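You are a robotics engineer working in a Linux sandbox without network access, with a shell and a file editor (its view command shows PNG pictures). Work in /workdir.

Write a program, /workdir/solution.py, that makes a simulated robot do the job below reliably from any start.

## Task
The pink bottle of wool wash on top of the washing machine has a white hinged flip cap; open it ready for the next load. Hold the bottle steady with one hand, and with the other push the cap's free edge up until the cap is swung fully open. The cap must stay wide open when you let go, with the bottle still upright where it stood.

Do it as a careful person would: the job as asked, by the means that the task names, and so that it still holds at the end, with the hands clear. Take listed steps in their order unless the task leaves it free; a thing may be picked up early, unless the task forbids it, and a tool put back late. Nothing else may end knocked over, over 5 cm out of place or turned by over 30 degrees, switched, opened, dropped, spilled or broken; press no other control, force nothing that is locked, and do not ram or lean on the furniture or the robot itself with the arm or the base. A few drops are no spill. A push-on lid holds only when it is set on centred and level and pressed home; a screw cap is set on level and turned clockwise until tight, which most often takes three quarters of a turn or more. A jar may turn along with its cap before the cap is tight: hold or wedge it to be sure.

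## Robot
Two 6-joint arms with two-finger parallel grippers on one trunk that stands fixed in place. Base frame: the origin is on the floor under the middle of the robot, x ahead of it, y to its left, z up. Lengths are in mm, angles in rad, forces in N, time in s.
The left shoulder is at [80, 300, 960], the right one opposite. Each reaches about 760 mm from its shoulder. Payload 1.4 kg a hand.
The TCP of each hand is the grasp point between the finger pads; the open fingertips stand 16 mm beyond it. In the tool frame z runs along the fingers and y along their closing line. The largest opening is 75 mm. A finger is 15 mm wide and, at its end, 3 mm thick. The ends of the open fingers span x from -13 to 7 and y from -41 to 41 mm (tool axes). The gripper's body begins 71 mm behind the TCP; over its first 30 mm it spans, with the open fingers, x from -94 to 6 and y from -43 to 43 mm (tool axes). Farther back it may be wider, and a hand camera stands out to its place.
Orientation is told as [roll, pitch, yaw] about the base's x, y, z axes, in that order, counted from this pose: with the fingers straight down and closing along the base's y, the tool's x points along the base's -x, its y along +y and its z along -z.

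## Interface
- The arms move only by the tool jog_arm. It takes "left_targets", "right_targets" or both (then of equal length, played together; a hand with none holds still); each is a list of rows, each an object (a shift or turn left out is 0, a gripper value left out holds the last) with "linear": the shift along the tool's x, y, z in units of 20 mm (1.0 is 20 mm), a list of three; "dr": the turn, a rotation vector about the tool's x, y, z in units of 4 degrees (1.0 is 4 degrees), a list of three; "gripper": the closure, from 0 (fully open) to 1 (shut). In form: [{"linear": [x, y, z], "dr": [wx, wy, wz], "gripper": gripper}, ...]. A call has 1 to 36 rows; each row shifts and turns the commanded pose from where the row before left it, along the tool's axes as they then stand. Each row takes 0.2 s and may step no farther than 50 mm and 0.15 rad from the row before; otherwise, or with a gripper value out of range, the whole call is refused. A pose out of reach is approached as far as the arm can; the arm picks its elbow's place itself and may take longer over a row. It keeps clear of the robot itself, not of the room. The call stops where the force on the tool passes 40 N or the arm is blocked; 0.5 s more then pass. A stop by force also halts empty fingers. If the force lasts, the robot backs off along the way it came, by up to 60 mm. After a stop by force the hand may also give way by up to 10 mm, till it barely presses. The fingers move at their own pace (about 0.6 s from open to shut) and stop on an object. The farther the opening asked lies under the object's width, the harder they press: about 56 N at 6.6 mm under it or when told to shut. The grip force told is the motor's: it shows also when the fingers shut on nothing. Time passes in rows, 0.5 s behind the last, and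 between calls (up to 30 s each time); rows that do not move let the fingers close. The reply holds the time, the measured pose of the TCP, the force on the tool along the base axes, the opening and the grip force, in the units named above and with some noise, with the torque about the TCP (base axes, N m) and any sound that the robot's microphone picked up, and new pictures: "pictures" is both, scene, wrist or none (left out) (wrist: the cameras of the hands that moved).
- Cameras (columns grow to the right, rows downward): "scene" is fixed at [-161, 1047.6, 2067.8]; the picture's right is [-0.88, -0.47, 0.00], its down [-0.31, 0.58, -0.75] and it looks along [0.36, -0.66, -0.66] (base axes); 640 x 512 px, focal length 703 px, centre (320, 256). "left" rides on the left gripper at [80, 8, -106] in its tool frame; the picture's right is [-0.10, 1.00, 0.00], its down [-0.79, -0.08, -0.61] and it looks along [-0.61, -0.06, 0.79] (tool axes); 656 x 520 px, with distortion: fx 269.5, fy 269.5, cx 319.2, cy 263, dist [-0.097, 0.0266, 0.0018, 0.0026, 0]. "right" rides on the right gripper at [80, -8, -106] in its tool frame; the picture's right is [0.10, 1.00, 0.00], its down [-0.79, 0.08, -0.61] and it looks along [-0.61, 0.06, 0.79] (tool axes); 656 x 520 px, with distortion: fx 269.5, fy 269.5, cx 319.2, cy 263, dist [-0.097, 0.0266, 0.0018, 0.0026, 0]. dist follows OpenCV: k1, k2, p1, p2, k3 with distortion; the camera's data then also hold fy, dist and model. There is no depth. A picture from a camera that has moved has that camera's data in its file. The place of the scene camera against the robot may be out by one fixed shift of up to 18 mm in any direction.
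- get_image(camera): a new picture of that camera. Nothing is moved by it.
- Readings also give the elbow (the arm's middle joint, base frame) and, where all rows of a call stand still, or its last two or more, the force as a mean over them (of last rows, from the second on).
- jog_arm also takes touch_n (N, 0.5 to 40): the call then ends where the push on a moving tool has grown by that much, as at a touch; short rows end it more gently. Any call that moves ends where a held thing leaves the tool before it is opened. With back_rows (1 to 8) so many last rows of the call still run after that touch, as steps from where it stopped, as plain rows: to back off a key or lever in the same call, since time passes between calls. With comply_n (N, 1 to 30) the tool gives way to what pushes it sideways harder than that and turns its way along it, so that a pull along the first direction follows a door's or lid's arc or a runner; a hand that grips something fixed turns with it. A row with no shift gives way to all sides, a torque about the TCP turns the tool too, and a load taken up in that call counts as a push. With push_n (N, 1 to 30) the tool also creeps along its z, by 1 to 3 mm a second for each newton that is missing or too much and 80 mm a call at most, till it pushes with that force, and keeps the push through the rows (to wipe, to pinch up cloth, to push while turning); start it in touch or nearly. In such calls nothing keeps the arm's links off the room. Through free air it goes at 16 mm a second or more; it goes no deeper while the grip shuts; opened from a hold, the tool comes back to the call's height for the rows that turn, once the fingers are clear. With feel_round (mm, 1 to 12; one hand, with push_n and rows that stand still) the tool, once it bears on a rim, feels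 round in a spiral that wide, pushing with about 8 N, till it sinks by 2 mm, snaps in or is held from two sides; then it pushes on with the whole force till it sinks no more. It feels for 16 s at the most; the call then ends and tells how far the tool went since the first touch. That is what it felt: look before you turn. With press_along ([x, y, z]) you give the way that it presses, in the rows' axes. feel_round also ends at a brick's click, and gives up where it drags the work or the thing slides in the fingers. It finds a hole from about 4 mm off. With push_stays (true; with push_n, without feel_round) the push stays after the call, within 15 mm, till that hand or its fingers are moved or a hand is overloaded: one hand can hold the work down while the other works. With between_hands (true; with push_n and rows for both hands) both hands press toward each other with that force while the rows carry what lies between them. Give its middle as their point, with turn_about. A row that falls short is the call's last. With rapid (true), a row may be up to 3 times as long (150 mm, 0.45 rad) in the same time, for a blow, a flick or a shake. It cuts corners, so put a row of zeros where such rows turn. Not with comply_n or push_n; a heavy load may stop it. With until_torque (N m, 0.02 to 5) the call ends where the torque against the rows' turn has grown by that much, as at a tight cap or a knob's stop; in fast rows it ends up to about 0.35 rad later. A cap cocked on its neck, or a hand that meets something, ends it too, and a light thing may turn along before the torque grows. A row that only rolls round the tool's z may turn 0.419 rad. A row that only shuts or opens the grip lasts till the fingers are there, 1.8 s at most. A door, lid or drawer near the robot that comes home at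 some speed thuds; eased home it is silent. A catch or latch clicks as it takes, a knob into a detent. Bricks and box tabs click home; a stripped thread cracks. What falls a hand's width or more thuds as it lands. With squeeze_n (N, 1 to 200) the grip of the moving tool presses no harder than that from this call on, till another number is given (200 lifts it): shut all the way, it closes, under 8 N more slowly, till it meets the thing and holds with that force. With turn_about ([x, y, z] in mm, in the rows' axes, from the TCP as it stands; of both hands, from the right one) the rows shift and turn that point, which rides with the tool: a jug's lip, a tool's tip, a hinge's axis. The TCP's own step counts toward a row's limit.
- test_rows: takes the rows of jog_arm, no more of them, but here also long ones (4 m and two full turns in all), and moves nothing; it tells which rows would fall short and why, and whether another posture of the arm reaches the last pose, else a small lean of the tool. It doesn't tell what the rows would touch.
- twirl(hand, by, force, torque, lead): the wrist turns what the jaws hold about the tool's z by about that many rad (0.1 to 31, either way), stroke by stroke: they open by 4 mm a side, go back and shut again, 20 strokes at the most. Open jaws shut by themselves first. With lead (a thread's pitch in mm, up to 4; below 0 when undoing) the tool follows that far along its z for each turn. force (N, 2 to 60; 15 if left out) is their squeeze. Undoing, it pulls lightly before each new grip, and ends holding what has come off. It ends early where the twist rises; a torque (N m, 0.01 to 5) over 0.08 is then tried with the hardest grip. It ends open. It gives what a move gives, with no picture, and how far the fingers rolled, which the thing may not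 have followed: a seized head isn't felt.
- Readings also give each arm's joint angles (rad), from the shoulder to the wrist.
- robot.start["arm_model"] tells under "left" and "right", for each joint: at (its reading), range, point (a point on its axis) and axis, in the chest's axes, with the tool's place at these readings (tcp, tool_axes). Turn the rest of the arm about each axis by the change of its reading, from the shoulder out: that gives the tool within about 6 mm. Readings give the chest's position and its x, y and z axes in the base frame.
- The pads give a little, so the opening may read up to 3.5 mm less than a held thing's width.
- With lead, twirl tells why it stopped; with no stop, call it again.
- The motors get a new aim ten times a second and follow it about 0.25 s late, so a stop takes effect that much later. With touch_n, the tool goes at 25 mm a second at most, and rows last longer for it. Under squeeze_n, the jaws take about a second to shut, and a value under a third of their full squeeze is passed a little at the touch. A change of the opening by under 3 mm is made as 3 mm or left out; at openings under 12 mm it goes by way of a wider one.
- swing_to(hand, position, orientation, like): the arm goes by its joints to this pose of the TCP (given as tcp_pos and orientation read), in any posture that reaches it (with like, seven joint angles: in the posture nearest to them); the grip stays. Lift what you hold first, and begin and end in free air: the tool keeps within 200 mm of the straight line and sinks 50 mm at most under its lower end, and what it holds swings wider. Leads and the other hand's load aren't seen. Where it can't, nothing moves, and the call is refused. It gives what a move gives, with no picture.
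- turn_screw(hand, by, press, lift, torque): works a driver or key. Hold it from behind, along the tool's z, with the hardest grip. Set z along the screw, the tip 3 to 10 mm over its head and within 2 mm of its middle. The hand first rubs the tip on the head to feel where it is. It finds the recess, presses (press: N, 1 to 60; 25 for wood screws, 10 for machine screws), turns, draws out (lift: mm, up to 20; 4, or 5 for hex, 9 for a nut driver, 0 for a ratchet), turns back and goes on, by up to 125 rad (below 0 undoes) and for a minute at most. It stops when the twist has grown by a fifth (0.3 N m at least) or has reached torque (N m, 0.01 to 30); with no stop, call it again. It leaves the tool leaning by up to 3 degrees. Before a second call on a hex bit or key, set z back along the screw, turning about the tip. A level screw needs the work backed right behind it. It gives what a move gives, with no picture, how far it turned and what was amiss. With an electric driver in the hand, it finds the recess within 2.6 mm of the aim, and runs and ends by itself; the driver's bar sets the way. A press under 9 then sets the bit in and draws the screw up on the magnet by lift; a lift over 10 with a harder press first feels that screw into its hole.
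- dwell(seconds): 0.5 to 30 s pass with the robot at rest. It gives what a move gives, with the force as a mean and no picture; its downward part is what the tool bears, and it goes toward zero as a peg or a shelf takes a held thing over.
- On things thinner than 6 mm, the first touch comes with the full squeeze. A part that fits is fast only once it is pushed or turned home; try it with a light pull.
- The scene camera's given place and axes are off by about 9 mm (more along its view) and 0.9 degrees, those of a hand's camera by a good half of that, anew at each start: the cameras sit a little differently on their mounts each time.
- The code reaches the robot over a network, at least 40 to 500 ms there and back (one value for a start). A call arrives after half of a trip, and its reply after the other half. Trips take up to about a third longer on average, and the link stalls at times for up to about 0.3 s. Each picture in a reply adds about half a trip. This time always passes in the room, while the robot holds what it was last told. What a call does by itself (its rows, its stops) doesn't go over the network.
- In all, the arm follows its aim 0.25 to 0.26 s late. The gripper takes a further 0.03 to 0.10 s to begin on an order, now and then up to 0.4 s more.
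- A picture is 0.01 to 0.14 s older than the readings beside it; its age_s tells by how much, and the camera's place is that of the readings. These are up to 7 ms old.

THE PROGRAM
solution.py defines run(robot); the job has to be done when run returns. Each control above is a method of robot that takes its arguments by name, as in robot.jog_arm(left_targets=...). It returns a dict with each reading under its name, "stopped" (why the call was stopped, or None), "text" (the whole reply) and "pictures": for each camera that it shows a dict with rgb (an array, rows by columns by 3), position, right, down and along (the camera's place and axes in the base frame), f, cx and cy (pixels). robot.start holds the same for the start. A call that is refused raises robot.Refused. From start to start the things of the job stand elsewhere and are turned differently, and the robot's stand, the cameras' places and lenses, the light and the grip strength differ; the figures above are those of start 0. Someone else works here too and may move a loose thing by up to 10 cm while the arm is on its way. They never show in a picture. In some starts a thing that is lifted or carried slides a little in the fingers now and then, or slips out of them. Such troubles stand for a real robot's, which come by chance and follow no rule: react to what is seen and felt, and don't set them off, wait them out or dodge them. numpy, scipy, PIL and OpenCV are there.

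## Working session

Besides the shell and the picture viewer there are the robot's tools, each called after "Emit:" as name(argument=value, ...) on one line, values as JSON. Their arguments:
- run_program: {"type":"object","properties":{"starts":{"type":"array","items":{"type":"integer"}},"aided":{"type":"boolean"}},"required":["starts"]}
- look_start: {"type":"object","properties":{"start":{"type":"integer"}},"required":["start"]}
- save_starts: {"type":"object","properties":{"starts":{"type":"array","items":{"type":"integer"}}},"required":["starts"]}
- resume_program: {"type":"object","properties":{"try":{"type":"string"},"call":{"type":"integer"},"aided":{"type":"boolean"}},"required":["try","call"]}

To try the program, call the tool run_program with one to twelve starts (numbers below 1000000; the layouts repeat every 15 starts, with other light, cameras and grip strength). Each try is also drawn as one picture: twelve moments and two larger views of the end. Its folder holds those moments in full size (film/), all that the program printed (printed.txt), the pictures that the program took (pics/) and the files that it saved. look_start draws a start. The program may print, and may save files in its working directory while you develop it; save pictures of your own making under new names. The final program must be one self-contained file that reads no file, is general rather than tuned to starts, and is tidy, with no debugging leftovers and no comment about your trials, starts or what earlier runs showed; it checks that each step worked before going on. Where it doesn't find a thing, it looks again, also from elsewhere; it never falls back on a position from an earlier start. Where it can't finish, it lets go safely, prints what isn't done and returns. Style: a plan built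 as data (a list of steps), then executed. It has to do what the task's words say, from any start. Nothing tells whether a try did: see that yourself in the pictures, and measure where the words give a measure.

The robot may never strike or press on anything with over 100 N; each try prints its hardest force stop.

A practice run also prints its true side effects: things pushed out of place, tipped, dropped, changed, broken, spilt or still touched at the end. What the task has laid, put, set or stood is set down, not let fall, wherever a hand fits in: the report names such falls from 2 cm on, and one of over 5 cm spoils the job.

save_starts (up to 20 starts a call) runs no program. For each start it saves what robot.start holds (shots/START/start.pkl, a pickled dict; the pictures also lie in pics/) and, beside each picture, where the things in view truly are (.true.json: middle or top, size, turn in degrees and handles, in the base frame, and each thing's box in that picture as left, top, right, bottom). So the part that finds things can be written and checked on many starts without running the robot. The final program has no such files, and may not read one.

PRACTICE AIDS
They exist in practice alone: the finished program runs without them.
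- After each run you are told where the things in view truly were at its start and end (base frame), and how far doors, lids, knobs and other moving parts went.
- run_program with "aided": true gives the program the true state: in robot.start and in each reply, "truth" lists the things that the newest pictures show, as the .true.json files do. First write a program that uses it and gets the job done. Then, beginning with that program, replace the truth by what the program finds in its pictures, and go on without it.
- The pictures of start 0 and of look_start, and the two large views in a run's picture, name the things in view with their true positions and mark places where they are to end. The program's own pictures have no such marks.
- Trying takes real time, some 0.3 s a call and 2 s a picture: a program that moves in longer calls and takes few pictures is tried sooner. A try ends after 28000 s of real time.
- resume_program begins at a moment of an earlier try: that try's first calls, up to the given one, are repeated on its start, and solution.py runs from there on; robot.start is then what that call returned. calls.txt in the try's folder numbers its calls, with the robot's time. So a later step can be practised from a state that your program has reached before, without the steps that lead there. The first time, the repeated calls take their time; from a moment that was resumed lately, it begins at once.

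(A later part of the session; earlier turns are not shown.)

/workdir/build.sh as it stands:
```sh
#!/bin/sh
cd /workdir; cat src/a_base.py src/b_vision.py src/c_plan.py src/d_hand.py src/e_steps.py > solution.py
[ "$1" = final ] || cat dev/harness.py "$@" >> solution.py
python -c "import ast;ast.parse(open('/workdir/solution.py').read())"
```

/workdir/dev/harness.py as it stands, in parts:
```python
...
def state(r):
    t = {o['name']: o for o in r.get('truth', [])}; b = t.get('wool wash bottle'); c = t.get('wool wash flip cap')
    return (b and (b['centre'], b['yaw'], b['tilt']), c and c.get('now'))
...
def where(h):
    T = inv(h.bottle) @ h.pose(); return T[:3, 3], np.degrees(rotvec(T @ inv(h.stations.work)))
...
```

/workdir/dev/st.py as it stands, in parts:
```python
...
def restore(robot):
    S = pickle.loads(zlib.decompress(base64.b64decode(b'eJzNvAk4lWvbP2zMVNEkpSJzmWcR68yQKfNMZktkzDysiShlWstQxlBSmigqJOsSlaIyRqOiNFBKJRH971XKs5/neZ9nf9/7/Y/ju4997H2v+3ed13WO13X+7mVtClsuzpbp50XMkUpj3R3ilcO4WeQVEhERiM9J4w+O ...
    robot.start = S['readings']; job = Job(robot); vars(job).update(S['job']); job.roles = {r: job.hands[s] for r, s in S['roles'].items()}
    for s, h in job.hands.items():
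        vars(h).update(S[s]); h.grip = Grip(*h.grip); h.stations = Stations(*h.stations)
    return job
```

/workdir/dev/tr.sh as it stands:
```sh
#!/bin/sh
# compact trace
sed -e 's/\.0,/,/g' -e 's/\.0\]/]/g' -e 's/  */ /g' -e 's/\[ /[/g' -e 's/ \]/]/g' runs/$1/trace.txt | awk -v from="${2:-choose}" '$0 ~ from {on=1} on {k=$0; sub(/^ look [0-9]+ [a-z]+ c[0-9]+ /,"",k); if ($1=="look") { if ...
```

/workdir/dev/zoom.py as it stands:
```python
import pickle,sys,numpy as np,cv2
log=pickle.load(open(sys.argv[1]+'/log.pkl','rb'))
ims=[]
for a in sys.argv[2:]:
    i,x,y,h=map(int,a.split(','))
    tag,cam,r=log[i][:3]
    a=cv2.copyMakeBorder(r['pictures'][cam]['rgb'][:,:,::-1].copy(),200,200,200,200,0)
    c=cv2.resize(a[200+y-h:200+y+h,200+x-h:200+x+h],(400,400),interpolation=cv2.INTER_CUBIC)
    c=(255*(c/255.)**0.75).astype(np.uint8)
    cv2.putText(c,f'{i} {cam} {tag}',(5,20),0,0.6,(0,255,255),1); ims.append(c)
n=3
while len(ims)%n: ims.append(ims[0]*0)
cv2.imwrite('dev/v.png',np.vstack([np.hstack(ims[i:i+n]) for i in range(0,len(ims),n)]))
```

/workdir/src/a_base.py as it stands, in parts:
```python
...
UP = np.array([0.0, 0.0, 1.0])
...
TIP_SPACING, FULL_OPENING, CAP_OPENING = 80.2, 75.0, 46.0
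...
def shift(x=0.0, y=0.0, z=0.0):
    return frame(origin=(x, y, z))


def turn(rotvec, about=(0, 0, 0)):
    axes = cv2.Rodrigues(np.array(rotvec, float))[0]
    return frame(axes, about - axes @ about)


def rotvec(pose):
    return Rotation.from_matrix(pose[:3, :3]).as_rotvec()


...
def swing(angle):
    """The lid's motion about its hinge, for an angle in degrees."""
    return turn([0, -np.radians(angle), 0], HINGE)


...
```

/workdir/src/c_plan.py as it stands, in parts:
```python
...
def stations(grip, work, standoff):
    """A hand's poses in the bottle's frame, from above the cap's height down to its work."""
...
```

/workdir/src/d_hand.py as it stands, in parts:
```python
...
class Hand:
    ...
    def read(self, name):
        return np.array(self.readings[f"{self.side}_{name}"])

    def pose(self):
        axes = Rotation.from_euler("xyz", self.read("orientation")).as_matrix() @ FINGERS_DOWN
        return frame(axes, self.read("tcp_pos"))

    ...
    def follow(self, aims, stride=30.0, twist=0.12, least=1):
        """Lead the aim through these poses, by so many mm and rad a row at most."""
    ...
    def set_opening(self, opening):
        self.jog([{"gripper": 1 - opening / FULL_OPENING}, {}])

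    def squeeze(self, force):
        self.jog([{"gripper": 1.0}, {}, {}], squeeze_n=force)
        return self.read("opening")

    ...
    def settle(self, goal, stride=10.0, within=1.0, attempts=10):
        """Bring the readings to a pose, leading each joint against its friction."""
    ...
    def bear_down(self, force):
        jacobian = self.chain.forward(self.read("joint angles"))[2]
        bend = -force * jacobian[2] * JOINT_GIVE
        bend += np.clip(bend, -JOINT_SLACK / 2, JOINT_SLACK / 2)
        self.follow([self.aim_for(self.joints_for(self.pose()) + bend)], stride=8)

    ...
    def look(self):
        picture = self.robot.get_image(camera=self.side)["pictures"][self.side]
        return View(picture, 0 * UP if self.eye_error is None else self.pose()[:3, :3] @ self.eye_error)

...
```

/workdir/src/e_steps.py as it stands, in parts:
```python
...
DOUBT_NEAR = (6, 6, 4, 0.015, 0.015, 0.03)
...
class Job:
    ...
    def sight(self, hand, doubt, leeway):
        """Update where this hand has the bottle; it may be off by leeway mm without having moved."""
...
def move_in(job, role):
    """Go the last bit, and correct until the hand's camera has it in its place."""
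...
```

```bash
cd /workdir && tail -n 22 dev/e10.py dev/e11.py dev/e12.py | cut -c1-220; for r in 013_start9 014_start9 015_start9 016_start7 017_start9; do echo == $r; head -c 1300 runs/$r/printed.txt; done; python - <<'EOF'
import pickle
c=pickle.load(open('runs/026_start3/calls.pkl','rb'))
for n,k,r in c[-7:]: print(r['right_tcp_pos'],r['right_ft_force'],r['left_tcp_pos'],r['left_ft_force'],r['left_opening'],r['left_wrist_torque'])
print(c[-1][2]['text'][:300])
EOF
```

```text
==> dev/e10.py <==
def job(robot):
    np.set_printoptions(suppress=True)
    O, H = restore(robot); BO = O.B; href = H.pose(); X, Y = BO[1][:, 0], BO[1][:, 1]
    PAD = np.array([2., -38.6 * np.sign(O.pose()[1][2, 1]), 16])
    def show(tag, pic=True):
        p, R = O.pose(); st = state(O.view(tag).r) if pic else ''
        print(len(LOG) - 1, tag, (BO[1].T @ (p + R @ PAD - BO[0])).round(1), (O.get('ft_force') @ BO[1]).round(1), (O.spring(PAD) @ BO[1]).round(1), ((H.pose()[0] - href[0]) @ BO[1]).round(1), *st, [l for l in Hand.r['te
    to = lambda t: O.nudge(world(BO, np.array(t, float)), PAD)
    H.bear(-UP * 3, np.zeros(3))
    for i in range(6): to([22, 0, 159])
    for x in range(20, 0, -2):
        to([x, 0, 159]); show('in', x < 17)
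        if (H.pose()[0] - href[0]) @ X < -1.0: break
    ref = O.pose()
    for i in range(4):
        H.bear(X * 1.5, np.zeros(3), still=0); O.bear(-X * 1.5, PAD, ref, np.eye(3) - np.outer(X, X), 0.5); show('press')
    ref = O.pose()
    O.go((O.aim[0] + UP * 10, O.aim[1])); show('take up')
    for i in range(14):
        O.bear(1.0 * UP, PAD, ref, np.outer(Y, Y), 0.5); show('up')
        if O.pose()[0][2] > ref[0][2] + 15: break
        if i > 5 and i % 2: H.bear(-UP * 2, np.zeros(3))

==> dev/e11.py <==
        h.calibrate()
    O.travel(place(B, pinch_pose(oaz, pitch, 0, 70))); BO = O.sight(B, 'pre', True)
    p, Rr = place(B, hp(70)); H.travel((p + UP * 25, Rr))
    BH = H.sight(B, 'pre', True)
    H.settle(place(BH, hp(50)), tol=1.5); BH = H.sight(BH, 'pre2')
    H.settle(place(BH, hp(0)), 12, tol=1.5)
    H.send([{'gripper': 1.0}, {}, {}], squeeze_n=40)
    print('grip', H.get('opening'), H.get('gripper_force'), H.get('ft_force')); href = H.pose()
    for f in (3, 3): H.bear(-UP * f, np.zeros(3), href, np.diag([1., 1, 0]), 0.5)
    BO = O.sight(BO, 'held')
    O.send([{'gripper': 0.36}])
    O.settle(place(BO, pinch_pose(oaz, pitch, 0, 25)), 12, tol=1.5); BO = O.sight(BO, 'near')
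    O.settle(place(BO, pinch_pose(oaz, pitch, 0, 0)), 8); O.sight(BO, 'at')
    O.send([{'gripper': 1.0}, {}, {}], squeeze_n=40); ref = O.pose(); href = H.pose()
    def show(tag):
        st = state(O.view(tag).r)
        print(len(LOG) - 1, tag, (O.err(ref)[1] @ BO[1]).round(1), (O.get('ft_force') @ BO[1]).round(0), (O.get('wrist_torque') @ BO[1]).round(2), O.get('opening'), 'H', (-H.err(href)[0] @ BO[1]).round(0), *st, [l for l 
    show('pinch')
    c = world(BO, HINGE); Q = rv(-BO[1][:, 1] * np.radians(3))
    for i in range(12):
        O.go((c + Q @ (O.aim[0] - c), Q @ O.aim[1])); show('roll')
    O.send([{'gripper': 0.3}, {}, {}]); show('free')

==> dev/e12.py <==
    O.travel(place(B, pinch_pose(oaz, pitch, 0, 90))); BO = O.sight(B, 'pre', True)
    p, Rr = place(B, hp(70)); H.travel((p + UP * 25, Rr))
    BH = H.sight(B, 'pre', True)
    H.settle(place(BH, hp(50)), tol=1.5); BH = H.sight(BH, 'pre2')
    H.settle(place(BH, hp(0)), 12, tol=1.5)
    H.send([{'gripper': 1.0}, {}, {}], squeeze_n=40)
    print('grip', H.get('opening'), H.get('gripper_force'), H.get('ft_force')); href = H.pose()
    for f in (3, 3): H.bear(-UP * f, np.zeros(3), href, np.diag([1., 1, 0]), 0.5)
    BO = O.sight(BO, 'held')
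    O.send([{'gripper': 0.36}])
    O.settle(place(BO, pinch_pose(oaz, pitch, 0, 25)), 12, tol=1.5); BO = O.sight(BO, 'near')
    O.settle(place(BO, pinch_pose(oaz, pitch, 0, 0)), 8); O.sight(BO, 'at')
    O.send([{'gripper': 1.0}, {}, {}], squeeze_n=40); ref = O.pose(); href = H.pose()
    def show(tag):
        st = state(O.view(tag).r)
        print(len(LOG) - 1, tag, (O.err(ref)[1] @ BO[1])[1].round(1), (O.err(O.aim)[1] @ BO[1]).round(1), (O.err(O.aim)[0] @ BO[1]).round(0), (O.get('wrist_torque') @ BO[1])[1].round(2), O.get('opening'), 'H', (-H.err(hr
    show('pinch')
    c = world(BO, HINGE); Q = rv(-BO[1][:, 1] * np.radians(3))
    for i in range(20):
        if i == 10: Q = Q @ Q @ Q
        O.go((c + Q @ (O.aim[0] - c), Q @ O.aim[1])); show('roll')
    O.send([{'gripper': 0.3}, {}, {}]); show('free')
== 013_start9
shift left [ 5.4 -4.9 -1.2] [0.1]
shift right [7.8 1.3 5. ] [0.9]
14.7 right pre tip [ -8.3  55.6 213.5] dB [-1.7 -3.7  1.3] [-1.4  1.6 -1. ] 155 0.36 ([585.0, -73.0, 927.0], -116.0, 0, 'CAP', -0.0)
 settle right 2 [-0.8  0.9  0. ] [-0.1  0.6 -0.2]
pre [ 64.2  -1.5 162.6] dB [-0.9  1.8  2. ] 322 ([585.0, -73.0, 927.0], -116.0, 0, 'CAP', -0.0)
 settle left 3 [-0.7 -0.2 -0.1] [-0.1  0.6 -0.1]
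near [ 40.9   2.4 159.7] dB [2.4 2.4 0.1] 327 ([585.0, -73.0, 927.0], -116.0, 0, 'CAP', -0.0)
near [ 26.1  -1.9 159.7] dB [-0.3 -1.1  0.6] 341 ([585.0, -73.0, 927.0], -116.0, 0, 'CAP', -0.0)
7 in [ 24.   -0.8 161. ] [ 5.8 -0.6  0.5] [585.0, -73.0, 927.0] -116.0 0 CAP -0.0
8 in [ 21.4   0.6 159.5] [ 8.6 -1.8  0.7] [585.0, -73.0, 927.0] -116.0 0 CAP -0.0
9 in [ 20.4   0.  160.1] [4.8 0.7 0.6] [585.0, -73.0, 927.0] -116.0 0 CAP -0.0
10 in [ 18.3  -1.1 159.7] [ 4.9 -0.1  0.6] [585.0, -73.0, 927.0] -116.0 0 CAP -0.0
11 in [ 16.5   0.5 159.4] [ 7.5 -1.1 -0.5] [585.0, -73.0, 927.0] -116.0 0 CAP 0.0
12 in [ 14.4   1.  159.8] [12.  -1.3 -0.1] [586.0, -74.0, 927.0] -116.0 1 CAP 0.0
== 014_start9
0 in [ 18.9  -0.  150.3] [ 6.8 -0.1  0.3] [585.0, -73.0, 927.0] -116.0 0 CAP -0.0
1 in [ 17.3   0.1 150. ] [ 6.8 -0.8  0.6] [585.0, -73.0, 927.0] -116.0 0 CAP -0.0
2 in [ 14.9   0.2 150.1] [ 7.5 -0.7  0.2] [586.0, -73.0, 927.0] -116.0 1 CAP -0.0
3 in [ 13.2   0.6 150.5] [ 8.4 -0.3  0.2] [586.0, -74.0, 927.0] -116.0 1 CAP -0.0
4 in [ 12.3   1.  150.4] [8.2 0.  0.1] [587.0, -74.0, 927.0] -116.0 2 CAP -0.0
5 up [ 12.3   0.3 150.6] [ 7.6 -1.3  0.4] [587.0, -74.0, 927.0] -116.0 2 CAP -0.0
6 up [ 11.4   0.6 150.9] [ 6.7 -0.1 -0.9] [587.0, -75.0, 928.0] -116.0 2 CAP -0.0
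7 up [ 11.4   0.5 151.1] [ 6.2 -0.5 -0.9] [587.0, -75.0, 928.0] -116.0 2 CAP -0.0
8 up [ 11.1   0.6 151.2] [ 4.8 -0.8 -3.3] [587.0, -75.0, 928.0] -116.0 2 CAP -0.0
9 up [ 12.    0.4 151.4] [ 3.   0.1 -3.9] [587.0, -74.0, 927.0] -116.0 2 CAP -0.0
10 up [ 12.9   0.1 151.6] [ 4.6 -0.4 -3.6] [586.0, -74.0, 927.0] -116.0 1 CAP -0.0
11 up [ 13.   -0.  152.3] [ 4.2 -0.  -4.6] [586.0, -74.0, 927.0] -116.0 1 CAP -0.0
12 up [ 12.8  -0.  153.5] [ 4.9 -0.1 -4. ] [586.0, -74.0, 927.0] -116.0 1 CAP -0.0
13 up [ 12.3   0.4 154.8] [ 5.8  0.6 -5.2] [587.0, -74.0, 927.0] -116.0 1 CAP -0.0
14 up [ 12.9  -0.1 155.8] [ 4.5 -0.1 -4.3] [586.0, -74.0, 927.0] -116.0 1 CAP -0.0
15 up [ 12.2   0.  156.9] [ 6.5 -0.1 -5.2] [587.0, -74.0, 927.0] -11== 015_start9
-1 in [ 21.6  -0.1 159.6] [2.2 0.8 0.1] [ 0.5 -0.1  0.6] [-0.2  0.4 -1.1] 
-1 in [ 18.9   0.8 166.7] [4.3 0.1 0.4] [-0.3  0.4  0.2] [-0.2  0.4 -1.1] 
0 in [ 16.8   0.3 161.1] [ 6.  -0.1 -0.1] [-0.5  0.5  0.7] [-0.2  0.4 -1.1] [586.0, -73.0, 927.0] -116.0 0 CAP -0.0 
1 in [ 14.7  -0.1 158.2] [ 6.1 -0.9  1.6] [-0.8  0.6  0.7] [-0.3  0.3 -1.2] [586.0, -73.0, 927.0] -116.0 0 CAP 0.0 
2 in [ 13.4   0.5 158.3] [ 9.1 -0.5 -0.4] [-1.6  0.9  0.2] [-1.3  0.5 -1.2] [587.0, -74.0, 927.0] -117.0 0 CAP 0.0 
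3 press [ 12.2  -0.6 158.3] [ 8.7 -0.6  0.3] [-3.9  1.   0.5] [-0.8 -0.  -1.1] [587.0, -74.0, 927.0] -117.0 0 CAP 0.0 
4 press [ 12.   -1.  158.3] [ 8.4 -0.4 -0. ] [-5.8  1.2  0.6] [-0.1 -0.3 -1.2] [587.0, -74.0, 927.0] -117.0 0 CAP 0.0 
5 press [ 11.9  -0.5 158.4] [ 7.6 -1.2  1.3] [-7.9  1.4  0.5] [ 0.2 -0.4 -1. ] [587.0, -74.0, 927.0] -117.0 0 CAP 0.0 
6 press [ 11.8  -0.9 158.5] [ 9.9 -0.6  1.5] [-9.   1.3  0.7] [ 0.9 -0.7 -1.4] [587.0, -74.0, 927.0] -117.0 0 CAP -0.0 
7 take up [ 11.3  -0.7 159.3] [ 9.2 -0.4 -1.3] [-8.6  1.1 -0. ] [ 0.5 -0.7 -1.4] [588.0, -74.0, 927.0] -117.0 0 CAP -0.0 
8 up [ 10.6  -1.4 159.6] [10.3 -0.5 -1.8] [-8.6  1.1  1.6] [ 0.1 -0.8 -0.9] [588.0, -74.0, 927.0] -118.0 0 CAP 0.0 
9 up [ 10.4  -1.8 160.3] [ 2.8 -1.5 -2.6] [-8.6  1.2  2.9] [ 0.1 -0.8 -0.9] [588.0, -7== 016_start7
shift left [-5.1 -4.3  1.1] [0.4]
shift right [-0.7  2.8 -2. ] [0.6]
9.7 right pre tip [ -3.   43.3 215.2] dB [ 3.7 -1.8 -0.5] [ 2.6  2.  -3.6] 196 0.27 ([491.0, -84.0, 927.0], -180.0, 0, 'CAP', -0.0)
16.1 left pre tip [ 59.   36.7 142.2] dB [ 1.2 -2.1 -0.1] [ 1.9 -0.5 -0.2] 255 0.15 ([491.0, -84.0, 927.0], -180.0, 0, 'CAP', -0.0)
 settle left 2 [-0.1  0.9 -0.7] [ 0.3 -0.3  0.1]
18.0 left pre2 tip [ 39.9  20.8 105.5] dB [-0.8 -2.9  1.3] [0.8 0.2 0.3] 332 0.38 ([491.0, -84.0, 927.0], -180.0, 0, 'CAP', -0.0)
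 settle left 2 [0.7 1.  0.7] [0.3 0.3 0.1]
grip 55.7 35.3 [-5.   3.9  0.9]
25.1 right held tip [ -2.8  43.6 215.4] dB [ 2.1 -0.8 -0. ] [ 0.5 -0.1  1.7] 120 0.28 ([493.0, -85.0, 927.0], -180.0, 0, 'CAP', -0.0)
 settle right 6 [-1.2  0.9 -0.1] [-1.3  4.   1.7]
31.7 right near tip [ -0.3   8.8 169.8] dB [-2.6 -1.1  2.9] [-0.5 -0.2 -1.9] 166 0.31 ([493.0, -86.0, 927.0], -180.0, 0, 'CAP', -0.0)
 settle right 6 [-10.9  -0.5  -2.3] [-6.5 13.4  4.4]
37.8 right at tip [ -3.6 -16.8 153.7] dB [-2.4  5.5  0. ] [-1.  -1.4  2.3] 113 0.24 ([495.0, -83.0, 927.0], -179.0, 1, 'CAP', -0.0)
8 pinch [0. 0. 0.] [-6. -0. 11.] [ 0.26 -0.48  0.15] 30.2 H [0. 0. 0.] [495.0, -84.0, 927.0] -180.0 0 CAP -0.0 
9 roll [ 0.7  0.6 -0.1] [-1. -3. 13.] [ 0.42  0.17 -0.29] 30.2 H [-0.  0.  0.] [495.0, -84.0, 927.== 017_start9
shift left [ 4.9 -4.3 -1.6] [0.1]
shift right [8.1 0.6 4.8] [1.]
12.3 right pre tip [-15.   73.1 174.8] dB [ 0.8 -1.2  1.9] [ 2.8  0.9 -1.8] 211 0.28 ([585.0, -73.0, 927.0], -116.0, 0, 'CAP', -0.0)
17.4 left pre tip [ 42.8 -49.6 139.8] dB [ 1.2  0.8 -0.6] [0.2 2.4 2.5] 259 0.21 ([585.0, -73.0, 927.0], -116.0, 0, 'CAP', -0.0)
 settle left 2 [-0.5 -0.2  0.7] [-0.1  0.2  0.3]
19.8 left pre2 tip [ 25.2 -39.6 104.9] dB [-1.  -3.5  1.2] [ 0.1  0.1 -0.3] 291 0.22 ([585.0, -73.0, 927.0], -116.0, 0, 'CAP', -0.0)
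 settle left 1 [-0.9  0.2 -0.6] [0.3 0.8 0.1]
grip 48.8 34.8 [-2.3  0.5  0.9]
27.0 right held tip [-14.1  88.7 167.8] dB [ 5.8  6.6 -1.4] [-5.4  1.9 -0.1] 165 0.29 ([589.0, -73.0, 927.0], -115.0, 0, 'CAP', -0.0)
 settle right 2 [ 0.7 -0.5 -0.8] [ 0.   0.1 -0. ]
31.3 right near tip [ -1.9   5.7 160.5] dB [-4.  -4.6  0.2] [ 6.7 -1.6  0.7] 157 0.26 ([589.0, -73.0, 927.0], -115.0, 0, 'CAP', -0.0)
 settle right 6 [-0.5  0.1 -2.3] [ 0.3 -0.7  0.2]
38.4 right at tip [ -0.7  -5.2 153. ] dB [-1.2 -0.5 -0.5] [-1.7  0.2  0.3] 202 0.29 ([589.0, -73.0, 927.0], -115.0, 0, 'CAP', -0.0)
8 pinch 0.0 [-0.5  0.7  0.1] [ 1. -1.  6.] 0.05 31.2 H [0. 0. 0.] 0 CAP 0.0 
9 roll 0.4 [-0.5 -1.9  0.3] [ 3. -2.  7.] 0.4 31.2 H [0. 0. 0.] 0 CAP 0.1 
10 roll 1.8 [-0.4 -3.5 -0.1] [ 3. -1.  7.] 0.57 31.2 H [ 0. -[591.7, 40.5, 961.0] [-4.1, -1.3, 14.3] [588.6, 52.1, 1011.8] [-3.1, 1.3, -1.3] 31.3 [-0.06, 0.02, -0.02]
[591.8, 40.4, 961.0] [-4.1, -0.1, 14.1] [588.5, 52.5, 1011.5] [9.7, -5.6, 4.0] 31.7 [0.36, -0.01, 0.16]
[591.8, 40.4, 961.0] [-4.0, -0.8, 14.2] [588.3, 53.0, 1010.8] [5.5, -3.1, 3.5] 31.7 [0.33, -0.04, 0.01]
[591.8, 40.4, 961.0] [-4.0, -1.6, 12.7] [588.2, 53.7, 1010.8] [8.0, -5.1, 5.0] 31.7 [0.42, -0.03, 0.2]
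[591.8, 40.4, 961.0] [-2.5, -1.2, 14.0] [587.9, 54.2, 1010.6] [5.3, -3.3, 2.5] 32.0 [0.33, -0.01, -0.02]
[591.8, 40.4, 961.0] [-3.3, -1.5, 12.3] [584.6, 55.2, 1013.4] [-4.8, 2.8, 1.2] 30.2 [0.09, 0.03, -0.15]
[591.6, 38.5, 967.5] [-6.0, -1.2, 1.4] [594.8, 62.1, 1020.7] [-1.9, 1.5, -1.1] 0.0 [-0.03, -0.09, 0.01]
clock: 104.7
left_tcp_pos: [594.8, 62.1, 1020.7]
left_orientation: [-0.775, -1.052, 0.305]
left_ft_force: [-1.9, 1.5, -1.1]
left_wrist_torque: [-0.03, -0.09, 0.01]
left_opening: 0.0
left_gripper_force: 0.1
left_joint angles: [0.344, 0.443, 0.0, 1.585, -0.089, 1.388, 0.309]
left_elbow: [184.8, 254.9,
```

```bash
cd /workdir && python dev/mkstate2.py 026_start3 8 && cat > dev/e16.py <<'EOF'
def _run(robot):
    job = restore(robot); H, O = job.roles['holder'], job.roles['opener']; W = O.stations.work
    for dz, psq in TRIALS:
        O.set_opening(CAP_OPENING); O.stations = O.stations._replace(work=shift(z=dz) @ W)
        O.settle(O.bottle @ O.stations.work @ shift(z=-15), within=2); job.sight(O, DOUBT_NEAR, 20); move_in(job, 'opener')
        s = f'dz {dz} sq {psq} open {O.squeeze(psq)} {O.read("gripper_force")} |'
        start, B = O.pose(), O.bottle; A = B[:3, :3]; lid = 0
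        try:
            for a in (0, 4, 8, 12, 16, 20, 24):
                O.follow([B @ swing(a) @ inv(B) @ start], twist=0.05)
                if a < 8: continue
                O.look(); (c, yaw, tilt), lid = state(robot.log[-1][2])
                s += ' %d: r%.0f T%.2f Fz%.0f t%d L%.1f |' % (a, -(np.degrees(rotvec(O.pose() @ inv(start))) @ A)[1], (O.read('wrist_torque') @ A)[1], O.read('ft_force')[2], tilt, lid)
                if lid > 4 or tilt > 3: break
            for a in (0, -4, -8, -12):
                O.follow([B @ swing(a) @ inv(B) @ start], twist=0.05)
                if lid > 0.5: O.look(); lid = state(robot.log[-1][2])[1]
                if lid < 0.5: break
            O.follow([start])
        except Trouble as e:
            s += ' LOST'; H.aim = H.pose(); H.bear_down(15)
        print(s, 'end', lid)
TRIALS = [(0, 40), (0, 200), (-3, 26), (-3, 40), (-3, 200), (3, 40), (3, 200), (0, 26)]
EOF
./build.sh dev/st.py dev/e16.py
```

```text
resume at call 46 next step: push the cap's free edge up
```

Emit:
resume_program(try="026_start3", call=46, aided=true)

```text
start 3: the program crashed; ended at 199 s after 97 calls; force stops 0; side effects: wool wash is still touched; picture: runs/027_start3/film.png
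truly, at the start (base frame, mm): wool wash bottle middle [595.0, 47.0, 927.0], turned 23.0 degrees; wool wash flip cap middle [595.0, 47.0, 1007.0], turned to -0.0 degrees (shut 0.0, open 130.0); detergent tablet middle [480.0, -320.0, 858.0], turned 80.0 degrees; washing machine start button middle [394.0, -345.0, 760.0], slid to -0.0 (shut 0.0, open 2.0); washing machine power button middle [394.0, -240.0, 760.0], slid to -0.0 (shut 0.0, open 2.0); tumble dryer start button middle [374.0, 295.0, 760.0], slid to -0.0 (shut 0.0, open 2.0); detergent tablet middle [560.0, -310.0, 858.0], turned 105.0 degrees; tumble dryer power button middle [374.0, 400.0, 760.0], slid to -0.0 (shut 0.0, open 2.0); washing machine program dial middle [386.0, -85.0, 776.0], turned to 0.0 degrees (shut 0.0, open 315.0); laundry token middle [670.0, -320.0, 852.0], turned 120.0 degrees; tumble dryer program dial middle [366.0, 555.0, 776.0], turned to 0.0 degrees (shut 0.0, open 315.0); washing machine soap drawer middle [477.0, 96.0, 770.0], slid to 0.0 (shut 0.0, open 200.0); token tin lid middle [798.0, -300.0, 888.0], turned to -0.0 degrees (shut 0.0, open 100.0); token tin middle [800.0, -300.0, 867.0], turned -95.0 degrees; laundry basket middle [630.0, 550.0, 985.0], turned -90.0 degrees
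truly, at the end (base frame, mm): wool wash bottle middle [595.0, 46.0, 927.0], turned 24.0 degrees; wool wash flip cap middle [591.0, 55.0, 1020.0], turned to 59.6 degrees (shut 0.0, open 130.0); washing machine soap drawer middle [477.0, 96.0, 770.0], slid to 0.0 (shut 0.0, open 200.0); wool dryer ball middle [870.0, 45.0, 882.0], turned 90.0 degrees; wool dryer ball middle [870.0, 130.0, 882.0], turned 90.0 degrees; washing machine program dial middle [386.0, -85.0, 776.0], turned to 0.0 degrees (shut 0.0, open 315.0); laundry token middle [670.0, -320.0, 852.0], turned 120.0 degrees; token tin lid middle [798.0, -300.0, 888.0], turned to -0.0 degrees (shut 0.0, open 100.0); token tin middle [800.0, -300.0, 867.0], turned -95.0 degrees
truly, parts that move: wool wash flip cap turns from 0 (shut) to 130 (open) degrees: -0 at the start, -0 to 59.6 on the way, 59.6 at the end; washing machine start button slides from 0 (shut) to 2 (open) mm: -0 at the start, -0 to -0 on the way, -0 at the end; washing machine power button slides from 0 (shut) to 2 (open) mm: -0 at the start, -0 to -0 on the way, -0 at the end; tumble dryer start button slides from 0 (shut) to 2 (open) mm: -0 at the start, -0 to -0 on the way, -0 at the end; tumble dryer power button slides from 0 (shut) to 2 (open) mm: -0 at the start, -0 to -0 on the way, -0 at the end; washing machine program dial turns from 0 (shut) to 315 (open) degrees: 0 at the start, 0 to 0 on the way, 0 at the end; tumble dryer program dial turns from 0 (shut) to 315 (open) degrees: 0 at the start, 0 to 0 on the way, 0 at the end; washing machine soap drawer slides from 0 (shut) to 200 (open) mm: 0 at the start, 0 to 0 on the way, 0 at the end
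dz 0 sq 40 open 31.3 34.6 | 8: r6 T0.42 Fz2 t0 L0.1 | 12: r9 T0.46 Fz4 t1 L0.3 | 16: r13 T0.58 Fz3 t2 L0.3 | 20: r16 T0.61 Fz2 t2 L0.3 | 24: r20 T0.61 Fz3 t2 L0.2 | end 0.2
dz 0 sq 200 open 31.0 59.4 | 8: r6 T0.48 Fz3 t0 L0.2 | 12: r9 T0.45 Fz3 t1 L1.7 | 16: r14 T0.26 Fz4 t1 L8.4 | end 3.6
Traceback (most recent call last):
  File "solution.py", line 869, in run
    try: _run(rec)
         ~~~~^^^^^
  File "solution.py", line 917, in _run
    O.settle(O.bottle @ O.stations.work @ shift(z=-15), within=2); job.sight(O, DOUBT_NEAR, 20); move_in(job, 'opener')
                                                                                                 ~~~~~~~^^^^^^^^^^^^^^^
  File "solution.py", line 764, in move_in
    raise Trouble(f"the {hand.side} hand stays {miss:.0f} mm from its place")
<run_path>.Trouble: the left hand stays 8 mm from its place
```

```bash
cd /workdir && dev/tr.sh 027_start3 settle | cut -c1-130 | head -40; python dev/zoom.py runs/027_start3 1,320,265,70 2,320,265,70 6,320,265,70 9,320,265,70 10,320,265,70 12,320,265,70
```

```text
 settle left t82 [-0.6 -0.7 -1.4] [0.2 0.1 -0.]
 look 0 left c4 ([595, 47, 927], 23, 0) -0.0
 sight 0 left beside d [1.3 6.6 -1.4] [0.8 -1. 8.3] like 0.97 off work [-11.1 -13.3 10.4] tilt [0.5 0.3]
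 settle left t86 [-0.4 0.2 -0.6] [0.1 -0. 0.]
 sight 1 left work d [5.1 -0.3 -0.4] [-1.8 2.1 0.6] like 0.97 off work [-6.8 -0.5 -0.7] tilt [3. -0.8]
 settle left t92 [-0.4 0.3 0.3] [0.1 0.2 0.1]
 sight 2 left work d [-2.6 -2.5 1.3] [1.1 -1.2 -1.2] like 0.96 off work [2.8 3.4 -1.] tilt [1.5 -0.3]
 settle left t99 [0.3 -0.2 -0.2] [0.2 0.1 -0.]
 sight 3 left work d [-0.9 0.2 0.1] [-0.1 -0.1 -0.4] like 0.97 off work [1.3 -0.5 -0.3] tilt [1.6 -0.2]
 squeeze left 31.3 34.6
 look 4 left c22 ([595, 47, 927], 23, 0) 0.1
 look 5 left c24 ([595, 48, 927], 23, 1) 0.3
 look 6 left c26 ([594, 49, 927], 23, 2) 0.3
 look 7 left c28 ([594, 49, 928], 23, 2) 0.3
 look 8 left c30 ([594, 49, 928], 23, 2) 0.2
 settle left t122 [-0.5 0.3 -1.1] [-0. 0.1 0.]
 look 9 left c36 ([595, 47, 927], 23, 0) -0.0
 sight 9 left work d [-0.9 -1.2 0.1] [-0. 0.1 -2.4] like 0.96 off work [-6.5 -7.6 8.6] tilt [1.6 -0.2]
 settle left t124 [-0.1 -0.6 -0.4] [-0. 0. -0.]
 sight 10 left work d [-1.6 2. -0.4] [0.1 -0. 0.2] like 0.97 off work [1.5 -2.5 -0.] tilt [1.5 -0.2]
 settle left t131 [-0.7 0.1 0.5] [0. -0. 0.2]
 sight 11 left work d [0.3 0.5 0.1] [0. 0. 0.1] like 0.97 off work [-1. -0.3 0.4] tilt [1.5 -0.3]
 squeeze left 31.0 59.4
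 look 12 left c48 ([595, 47, 927], 23, 0) 0.2
 look 13 left c50 ([595, 48, 927], 23, 1) 1.7
 look 14 left c52 ([595, 47, 927], 23, 1) 8.4
 look 15 left c54 ([595, 47, 927], 23, 0) 4.9
 look 16 left c56 ([595, 45, 927], 23, 1) 4.4
 look 17 left c58 ([596, 44, 928], 24, 2) 4.2
 look 18 left c60 ([596, 43, 928], 24, 3) 3.6
 settle left t153 [0.2 1.2 0.6] [-1. -0.8 0.1]
 look 19 left c64 ([595, 46, 927], 24, 0) 59.6
 sight 19 left work d [0.9 0.1 -0.5] [0.1 0.5 1.6] like 0.97 off work [-8.8 -7.1 10.9] tilt [1.6 -0.8]
 settle left t168 [-0.5 0.2 -3.8] [-0.2 -0.1 0.1]
 sight 20 left work d [2.9 -1.6 -0.1] [0.1 -0.1 1.4] like 0.96 off work [-3.4 2. -3.6] tilt [1.4 -0.7]
 settle left t183 [-0.9 0.2 -4.8] [-0.2 -0.1 -0.1]
 sight 21 left work d [1. 1.2 0.3] [0.3 -0.5 4.6] like 0.97 off work [-2.1 -0.4 -5.] tilt [0.9 -0.4]
 settle left t198 [-0.4 1.3 -7.8] [0.1 0.2 0.1]
 sight 22 left work d [0.8 0.7 0.5] [-0.2 -0. 0.5] like 0.97 off work [-1.2 0.6 -8.3] tilt [1. -0.3]
```

View /workdir/dev/v.png

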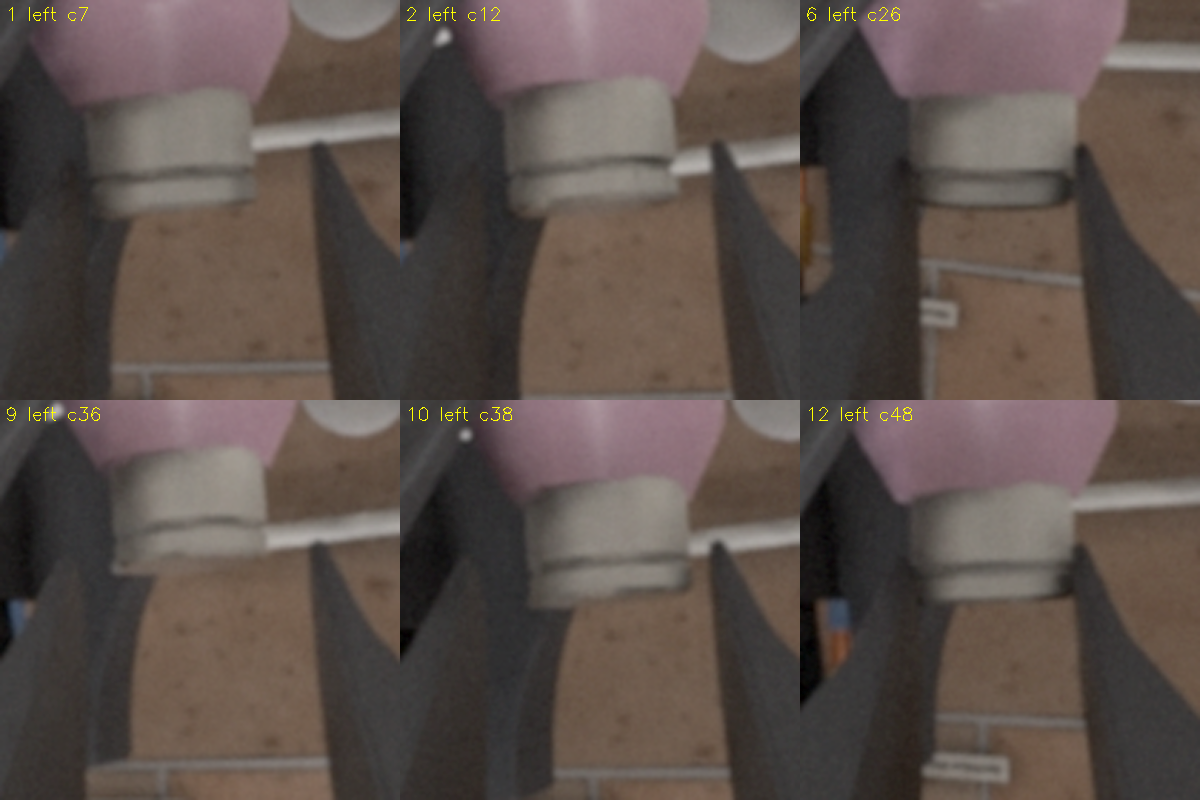

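```bash
cd /workdir && cat > dev/e16.py <<'EOF'
def _run(robot):
    job = restore(robot); H, O = job.roles['holder'], job.roles['opener']; W = O.stations.work
    for dz, psq, own in TRIALS:
        O.set_opening(CAP_OPENING); O.stations = O.stations._replace(work=shift(z=dz) @ W)
        O.settle(O.bottle @ O.stations.work @ shift(z=-15), within=2); job.sight(O, DOUBT_NEAR, 20); move_in(job, 'opener')
        s = f'dz {dz} own {own} sq {psq} off {where(O)[0] - O.stations.work[:3, 3]} open {O.squeeze(psq)} {O.read("gripper_force")} |'
        start, B = O.pose(), O.bottle; A = B[:3, :3]; lid = 0
        n = W[:3, 1] * np.sign(W[0, 1]); ax = np.cross(n, UP)
        sw = (lambda a: turn(ax * np.radians(a), UP * 155 - 16 * n)) if own else swing
        try:
            for a in (0, 4, 8, 12, 16, 20):
                O.follow([B @ sw(a) @ inv(B) @ start], twist=0.05)
                if a < 4: continue
                O.look(); (c, yaw, tilt), lid = state(robot.log[-1][2])
                s += ' %d: T%.2f o%.1f t%d L%.1f |' % (a, (O.read('wrist_torque') @ A)[1], O.read('opening'), tilt, lid)
                if lid > 4 or tilt > 3: break
            if lid > 1: print(s); return
            O.follow([start], twist=0.05)
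        except Trouble as e:
            s += ' LOST'; H.aim = H.pose(); H.bear_down(15)
        print(s)
TRIALS = [(3, 26, 0), (-3, 26, 0), (0, 26, 1), (3, 26, 1), (-3, 40, 0), (0, 40, 1), (3, 40, 0), (3, 40, 1), (3, 200, 0)]
EOF
./build.sh dev/st.py dev/e16.py
```

```text
(no output)
```

Emit:
resume_program(try="026_start3", call=46, aided=true)

```text
start 3: the program crashed; ended at 311 s after 176 calls; force stops 0; side effects: wool wash is still touched; picture: runs/028_start3/film.png
truly, at the start (base frame, mm): wool wash bottle middle [595.0, 47.0, 927.0], turned 23.0 degrees; wool wash flip cap middle [595.0, 47.0, 1007.0], turned to -0.0 degrees (shut 0.0, open 130.0); detergent tablet middle [480.0, -320.0, 858.0], turned 80.0 degrees; washing machine start button middle [394.0, -345.0, 760.0], slid to -0.0 (shut 0.0, open 2.0); washing machine power button middle [394.0, -240.0, 760.0], slid to -0.0 (shut 0.0, open 2.0); tumble dryer start button middle [374.0, 295.0, 760.0], slid to -0.0 (shut 0.0, open 2.0); detergent tablet middle [560.0, -310.0, 858.0], turned 105.0 degrees; tumble dryer power button middle [374.0, 400.0, 760.0], slid to -0.0 (shut 0.0, open 2.0); washing machine program dial middle [386.0, -85.0, 776.0], turned to 0.0 degrees (shut 0.0, open 315.0); laundry token middle [670.0, -320.0, 852.0], turned 120.0 degrees; tumble dryer program dial middle [366.0, 555.0, 776.0], turned to 0.0 degrees (shut 0.0, open 315.0); washing machine soap drawer middle [477.0, 96.0, 770.0], slid to 0.0 (shut 0.0, open 200.0); token tin lid middle [798.0, -300.0, 888.0], turned to -0.0 degrees (shut 0.0, open 100.0); token tin middle [800.0, -300.0, 867.0], turned -95.0 degrees; laundry basket middle [630.0, 550.0, 985.0], turned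 -90.0 degrees
truly, at the end (base frame, mm): wool wash bottle middle [595.0, 46.0, 927.0], turned 24.0 degrees; wool wash flip cap middle [595.0, 46.0, 1007.0], turned to -0.0 degrees (shut 0.0, open 130.0); washing machine soap drawer middle [477.0, 96.0, 770.0], slid to 0.0 (shut 0.0, open 200.0); wool dryer ball middle [870.0, 45.0, 882.0], turned 90.0 degrees; wool dryer ball middle [870.0, 130.0, 882.0], turned 90.0 degrees; washing machine program dial middle [386.0, -85.0, 776.0], turned to 0.0 degrees (shut 0.0, open 315.0); detergent tablet middle [560.0, -310.0, 858.0], turned 105.0 degrees; laundry token middle [670.0, -320.0, 852.0], turned 120.0 degrees; token tin lid middle [798.0, -300.0, 888.0], turned to -0.0 degrees (shut 0.0, open 100.0); token tin middle [800.0, -300.0, 867.0], turned -95.0 degrees; washer water valve middle [913.0, -250.0, 1122.0], turned to 90.0 degrees (shut 0.0, open 90.0)
truly, parts that move: wool wash flip cap turns from 0 (shut) to 130 (open) degrees: -0 at the start, -0 to 0.3 on the way, -0 at the end; washing machine start button slides from 0 (shut) to 2 (open) mm: -0 at the start, -0 to -0 on the way, -0 at the end; washing machine power button slides from 0 (shut) to 2 (open) mm: -0 at the start, -0 to -0 on the way, -0 at the end; tumble dryer start button slides from 0 (shut) to 2 (open) mm: -0 at the start, -0 to -0 on the way, -0 at the end; tumble dryer power button slides from 0 (shut) to 2 (open) mm: -0 at the start, -0 to -0 on the way, -0 at the end; washing machine program dial turns from 0 (shut) to 315 (open) degrees: 0 at the start, 0 to 0 on the way, 0 at the end; tumble dryer program dial turns from 0 (shut) to 315 (open) degrees: 0 at the start, 0 to 0 on the way, 0 at the end; washing machine soap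 drawer slides from 0 (shut) to 200 (open) mm: 0 at the start, 0 to 0 on the way, 0 at the end
STOPPED stopped in row 2 (left hand): the held thing left the tool; the commanded pose is now the measured one
dz 3 own 0 sq 26 off [-0.6  0.5  0. ] open 31.3 21.3 | 4: T0.27 o31.3 t0 L0.1 | 8: T0.38 o31.3 t0 L0.2 | 12: T0.26 o31.7 t0 L0.1 | 16: T0.10 o31.7 t0 L-0.0 | LOST
dz -3 own 0 sq 26 off [-0.4 -0.9 -0. ] open 31.3 23.0 | 4: T0.20 o31.3 t0 L0.1 | 8: T0.43 o31.3 t0 L0.1 | 12: T0.48 o31.7 t0 L0.3 | 16: T0.56 o32.0 t1 L0.3 | 20: T0.61 o32.8 t1 L0.2 |
dz 0 own 1 sq 26 off [ 1.2 -0.8 -0.6] open 31.3 22.4 | 4: T0.40 o31.7 t0 L0.1 | 8: T0.36 o31.7 t0 L0.2 | 12: T0.54 o32.0 t0 L0.2 | 16: T0.34 o32.4 t0 L0.2 | 20: T0.45 o33.1 t0 L0.1 |
dz 3 own 1 sq 26 off [-0.6  0.7  0.3] open 31.3 23.1 | 4: T0.32 o31.7 t0 L0.1 | 8: T0.48 o31.7 t0 L0.3 | 12: T0.46 o32.0 t0 L0.2 | 16: T0.36 o32.4 t0 L0.2 | 20: T0.39 o32.8 t0 L0.1 |
Traceback (most recent call last):
  File "solution.py", line 869, in run
    try: _run(rec)
         ~~~~^^^^^
  File "solution.py", line 917, in _run
    O.settle(O.bottle @ O.stations.work @ shift(z=-15), within=2); job.sight(O, DOUBT_NEAR, 20); move_in(job, 'opener')
                                                                                                 ~~~~~~~^^^^^^^^^^^^^^^
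  File "solution.py", line 764, in move_in
    raise Trouble(f"the {hand.side} hand stays {miss:.0f} mm from its place")
<run_path>.Trouble: the left hand stays 7 mm from its place
```

```bash
cd /workdir && dev/tr.sh 028_start3 settle | cut -c1-130 | tail -9; python - <<'EOF'
import pickle,collections,re
for run in ('027_start3','028_start3'):
    c=pickle.load(open(f'runs/{run}/calls.pkl','rb')); base=set(c[1][2])
    for i,(n,k,r) in enumerate(c):
        ex={a:r[a] for a in r if a not in base and 'mean' not in a}
        if ex: print(run,i,str(ex)[:260])
    for n,k,r in c[-34::3]: print(r['right_tcp_pos'],r['right_ft_force'],r['left_tcp_pos'],r['left_ft_force'],r['left_wrist_torque'])
EOF
```

```text
 look 30 left c152 ([595, 46, 927], 23, 0) -0.0
 sight 30 left work d [-0.4 -1.1 0.1] [0.3 -0.2 -0.4] like 0.96 off work [-5.7 -8. 9.1] tilt [1.3 -0.2]
 settle left t293 [0.1 -0.6 -2.6] [0.1 0.3 -0.1]
 sight 31 left work d [5.9 6.7 -1.9] [-1. 1.2 10.] like 0.97 off work [-8.5 -6. -1.1] tilt [2.8 -0.8]
 settle left t304 [0.2 -0.5 -0.3] [0. 0. -0.]
 sight 32 left work d [0.3 1.5 0.6] [0.3 -0.4 2.8] like 0.96 off work [-0.2 -1.6 -0.8] tilt [2.3 -0.6]
 settle left t310 [0.7 -0.6 0.2] [-0.1 -0.1 -0.1]
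 look 33 left c176 ([595, 46, 927], 24, 0) -0.0
 sight 33 left work d [-3.3 -5.3 1.2] [0.3 -0.6 -7.7] like 0.95 off work [4.3 4.8 -1.] tilt [1.7 -0.3]
[592.0, 36.6, 961.5] [-2.9, -2.5, 13.1] [587.1, 42.8, 1018.6] [-4.3, 3.2, 1.4] [-0.82, 0.19, 0.13]
[591.4, 39.9, 960.9] [-1.9, -0.6, 14.8] [579.8, 55.2, 1019.8] [5.6, -4.8, 2.0] [0.01, -0.04, 0.06]
[591.4, 39.9, 960.8] [-2.3, -0.7, 14.8] [589.3, 51.0, 1004.6] [-5.4, 2.6, -0.9] [-0.02, 0.02, -0.04]
[591.4, 40.0, 960.8] [-3.4, -0.5, 13.8] [589.6, 51.8, 1004.9] [-1.3, 1.8, 0.5] [-0.06, 0.05, -0.03]
[591.4, 39.9, 960.8] [-3.3, -0.3, 14.3] [589.5, 50.9, 1004.7] [-1.3, 1.0, 1.4] [-0.04, 0.04, 0.0]
[591.4, 39.9, 960.8] [-2.8, -0.3, 13.4] [589.0, 48.7, 1006.6] [0.5, 1.5, 0.9] [-0.01, 0.03, -0.04]
[591.4, 40.0, 960.8] [-2.9, -1.3, 14.3] [588.4, 47.8, 1004.0] [-2.3, 2.4, -0.4] [-0.02, 0.01, -0.01]
[591.4, 40.0, 960.8] [-1.9, -0.1, 14.0] [588.8, 47.8, 1003.6] [-1.6, 0.4, 0.5] [0.02, 0.03, -0.02]
[591.4, 40.0, 960.8] [-2.6, -1.3, 14.5] [590.3, 50.0, 1004.5] [-1.4, 1.4, -0.8] [0.02, 0.01, -0.07]
[591.4, 40.0, 960.8] [-3.3, -0.3, 13.6] [590.2, 48.4, 1002.8] [-5.1, 2.6, -1.1] [-0.01, -0.01, -0.01]
[591.4, 40.0, 960.8] [-3.1, -1.0, 14.2] [592.1, 47.5, 1002.9] [2.6, -1.0, 2.0] [-0.01, 0.04, 0.03]
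[591.4, 40.0, 960.7] [-2.3, -0.2, 13.6] [591.1, 47.2, 1000.7] [4.5, -1.0, 1.2] [-0.02, 0.02, 0.01]
028_start3 23 {'stopped in row 2 (left hand)': 'the held thing left the tool; the commanded pose is now the measured one'}
028_start3 24 {"right joints allow a turn about the tool's z of": [0.873, -1.571]}
[591.4, 39.5, 960.4] [-1.2, -1.1, 15.1] [589.4, 50.0, 1013.0] [2.5, -1.0, 1.1] [-0.01, 0.1, 0.0]
[591.4, 39.4, 960.4] [-1.6, -1.6, 14.2] [589.8, 50.6, 1012.8] [9.9, -5.1, 5.1] [0.57, -0.12, -0.05]
[591.4, 39.5, 960.4] [-1.7, -0.4, 14.7] [591.1, 53.0, 1014.2] [5.0, -2.5, 3.2] [0.45, -0.06, -0.08]
[591.4, 39.5, 960.4] [-1.2, -0.7, 16.3] [575.9, 50.4, 1011.4] [3.1, -1.8, 0.5] [-0.06, -0.05, 0.03]
[591.4, 39.5, 960.4] [-2.6, -0.1, 14.6] [578.1, 51.6, 1018.5] [10.6, -6.3, 4.4] [0.02, 0.1, -0.04]
[591.4, 39.5, 960.4] [-2.0, -0.9, 14.3] [586.1, 48.1, 1008.6] [-1.6, 0.4, -0.8] [-0.01, -0.02, -0.03]
[591.4, 39.5, 960.4] [-1.3, -0.7, 15.8] [587.8, 47.5, 1010.9] [3.6, -1.1, 0.5] [0.01, 0.09, -0.01]
[591.4, 39.5, 960.4] [-2.3, -2.3, 14.0] [588.5, 49.0, 1009.9] [9.6, -5.2, 4.7] [0.04, 0.05, 0.05]
[591.4, 39.5, 960.4] [-1.9, 0.0, 14.8] [595.2, 42.5, 1007.7] [-4.0, 1.6, -1.6] [-0.02, 0.03, -0.09]
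[591.4, 39.5, 960.4] [-2.1, -0.3, 15.0] [595.7, 43.8, 1006.5] [2.6, -2.2, 2.3] [0.03, 0.07, 0.04]
[591.4, 39.5, 960.4] [-2.5, -1.3, 15.1] [594.4, 42.2, 1006.3] [-8.3, 5.2, -4.5] [0.01, -0.04, -0.07]
[591.4, 39.5, 960.4] [-1.2, -0.5, 14.9] [597.5, 44.5, 1007.8] [3.5, -1.7, 1.9] [0.02, 0.01, -0.03]
```

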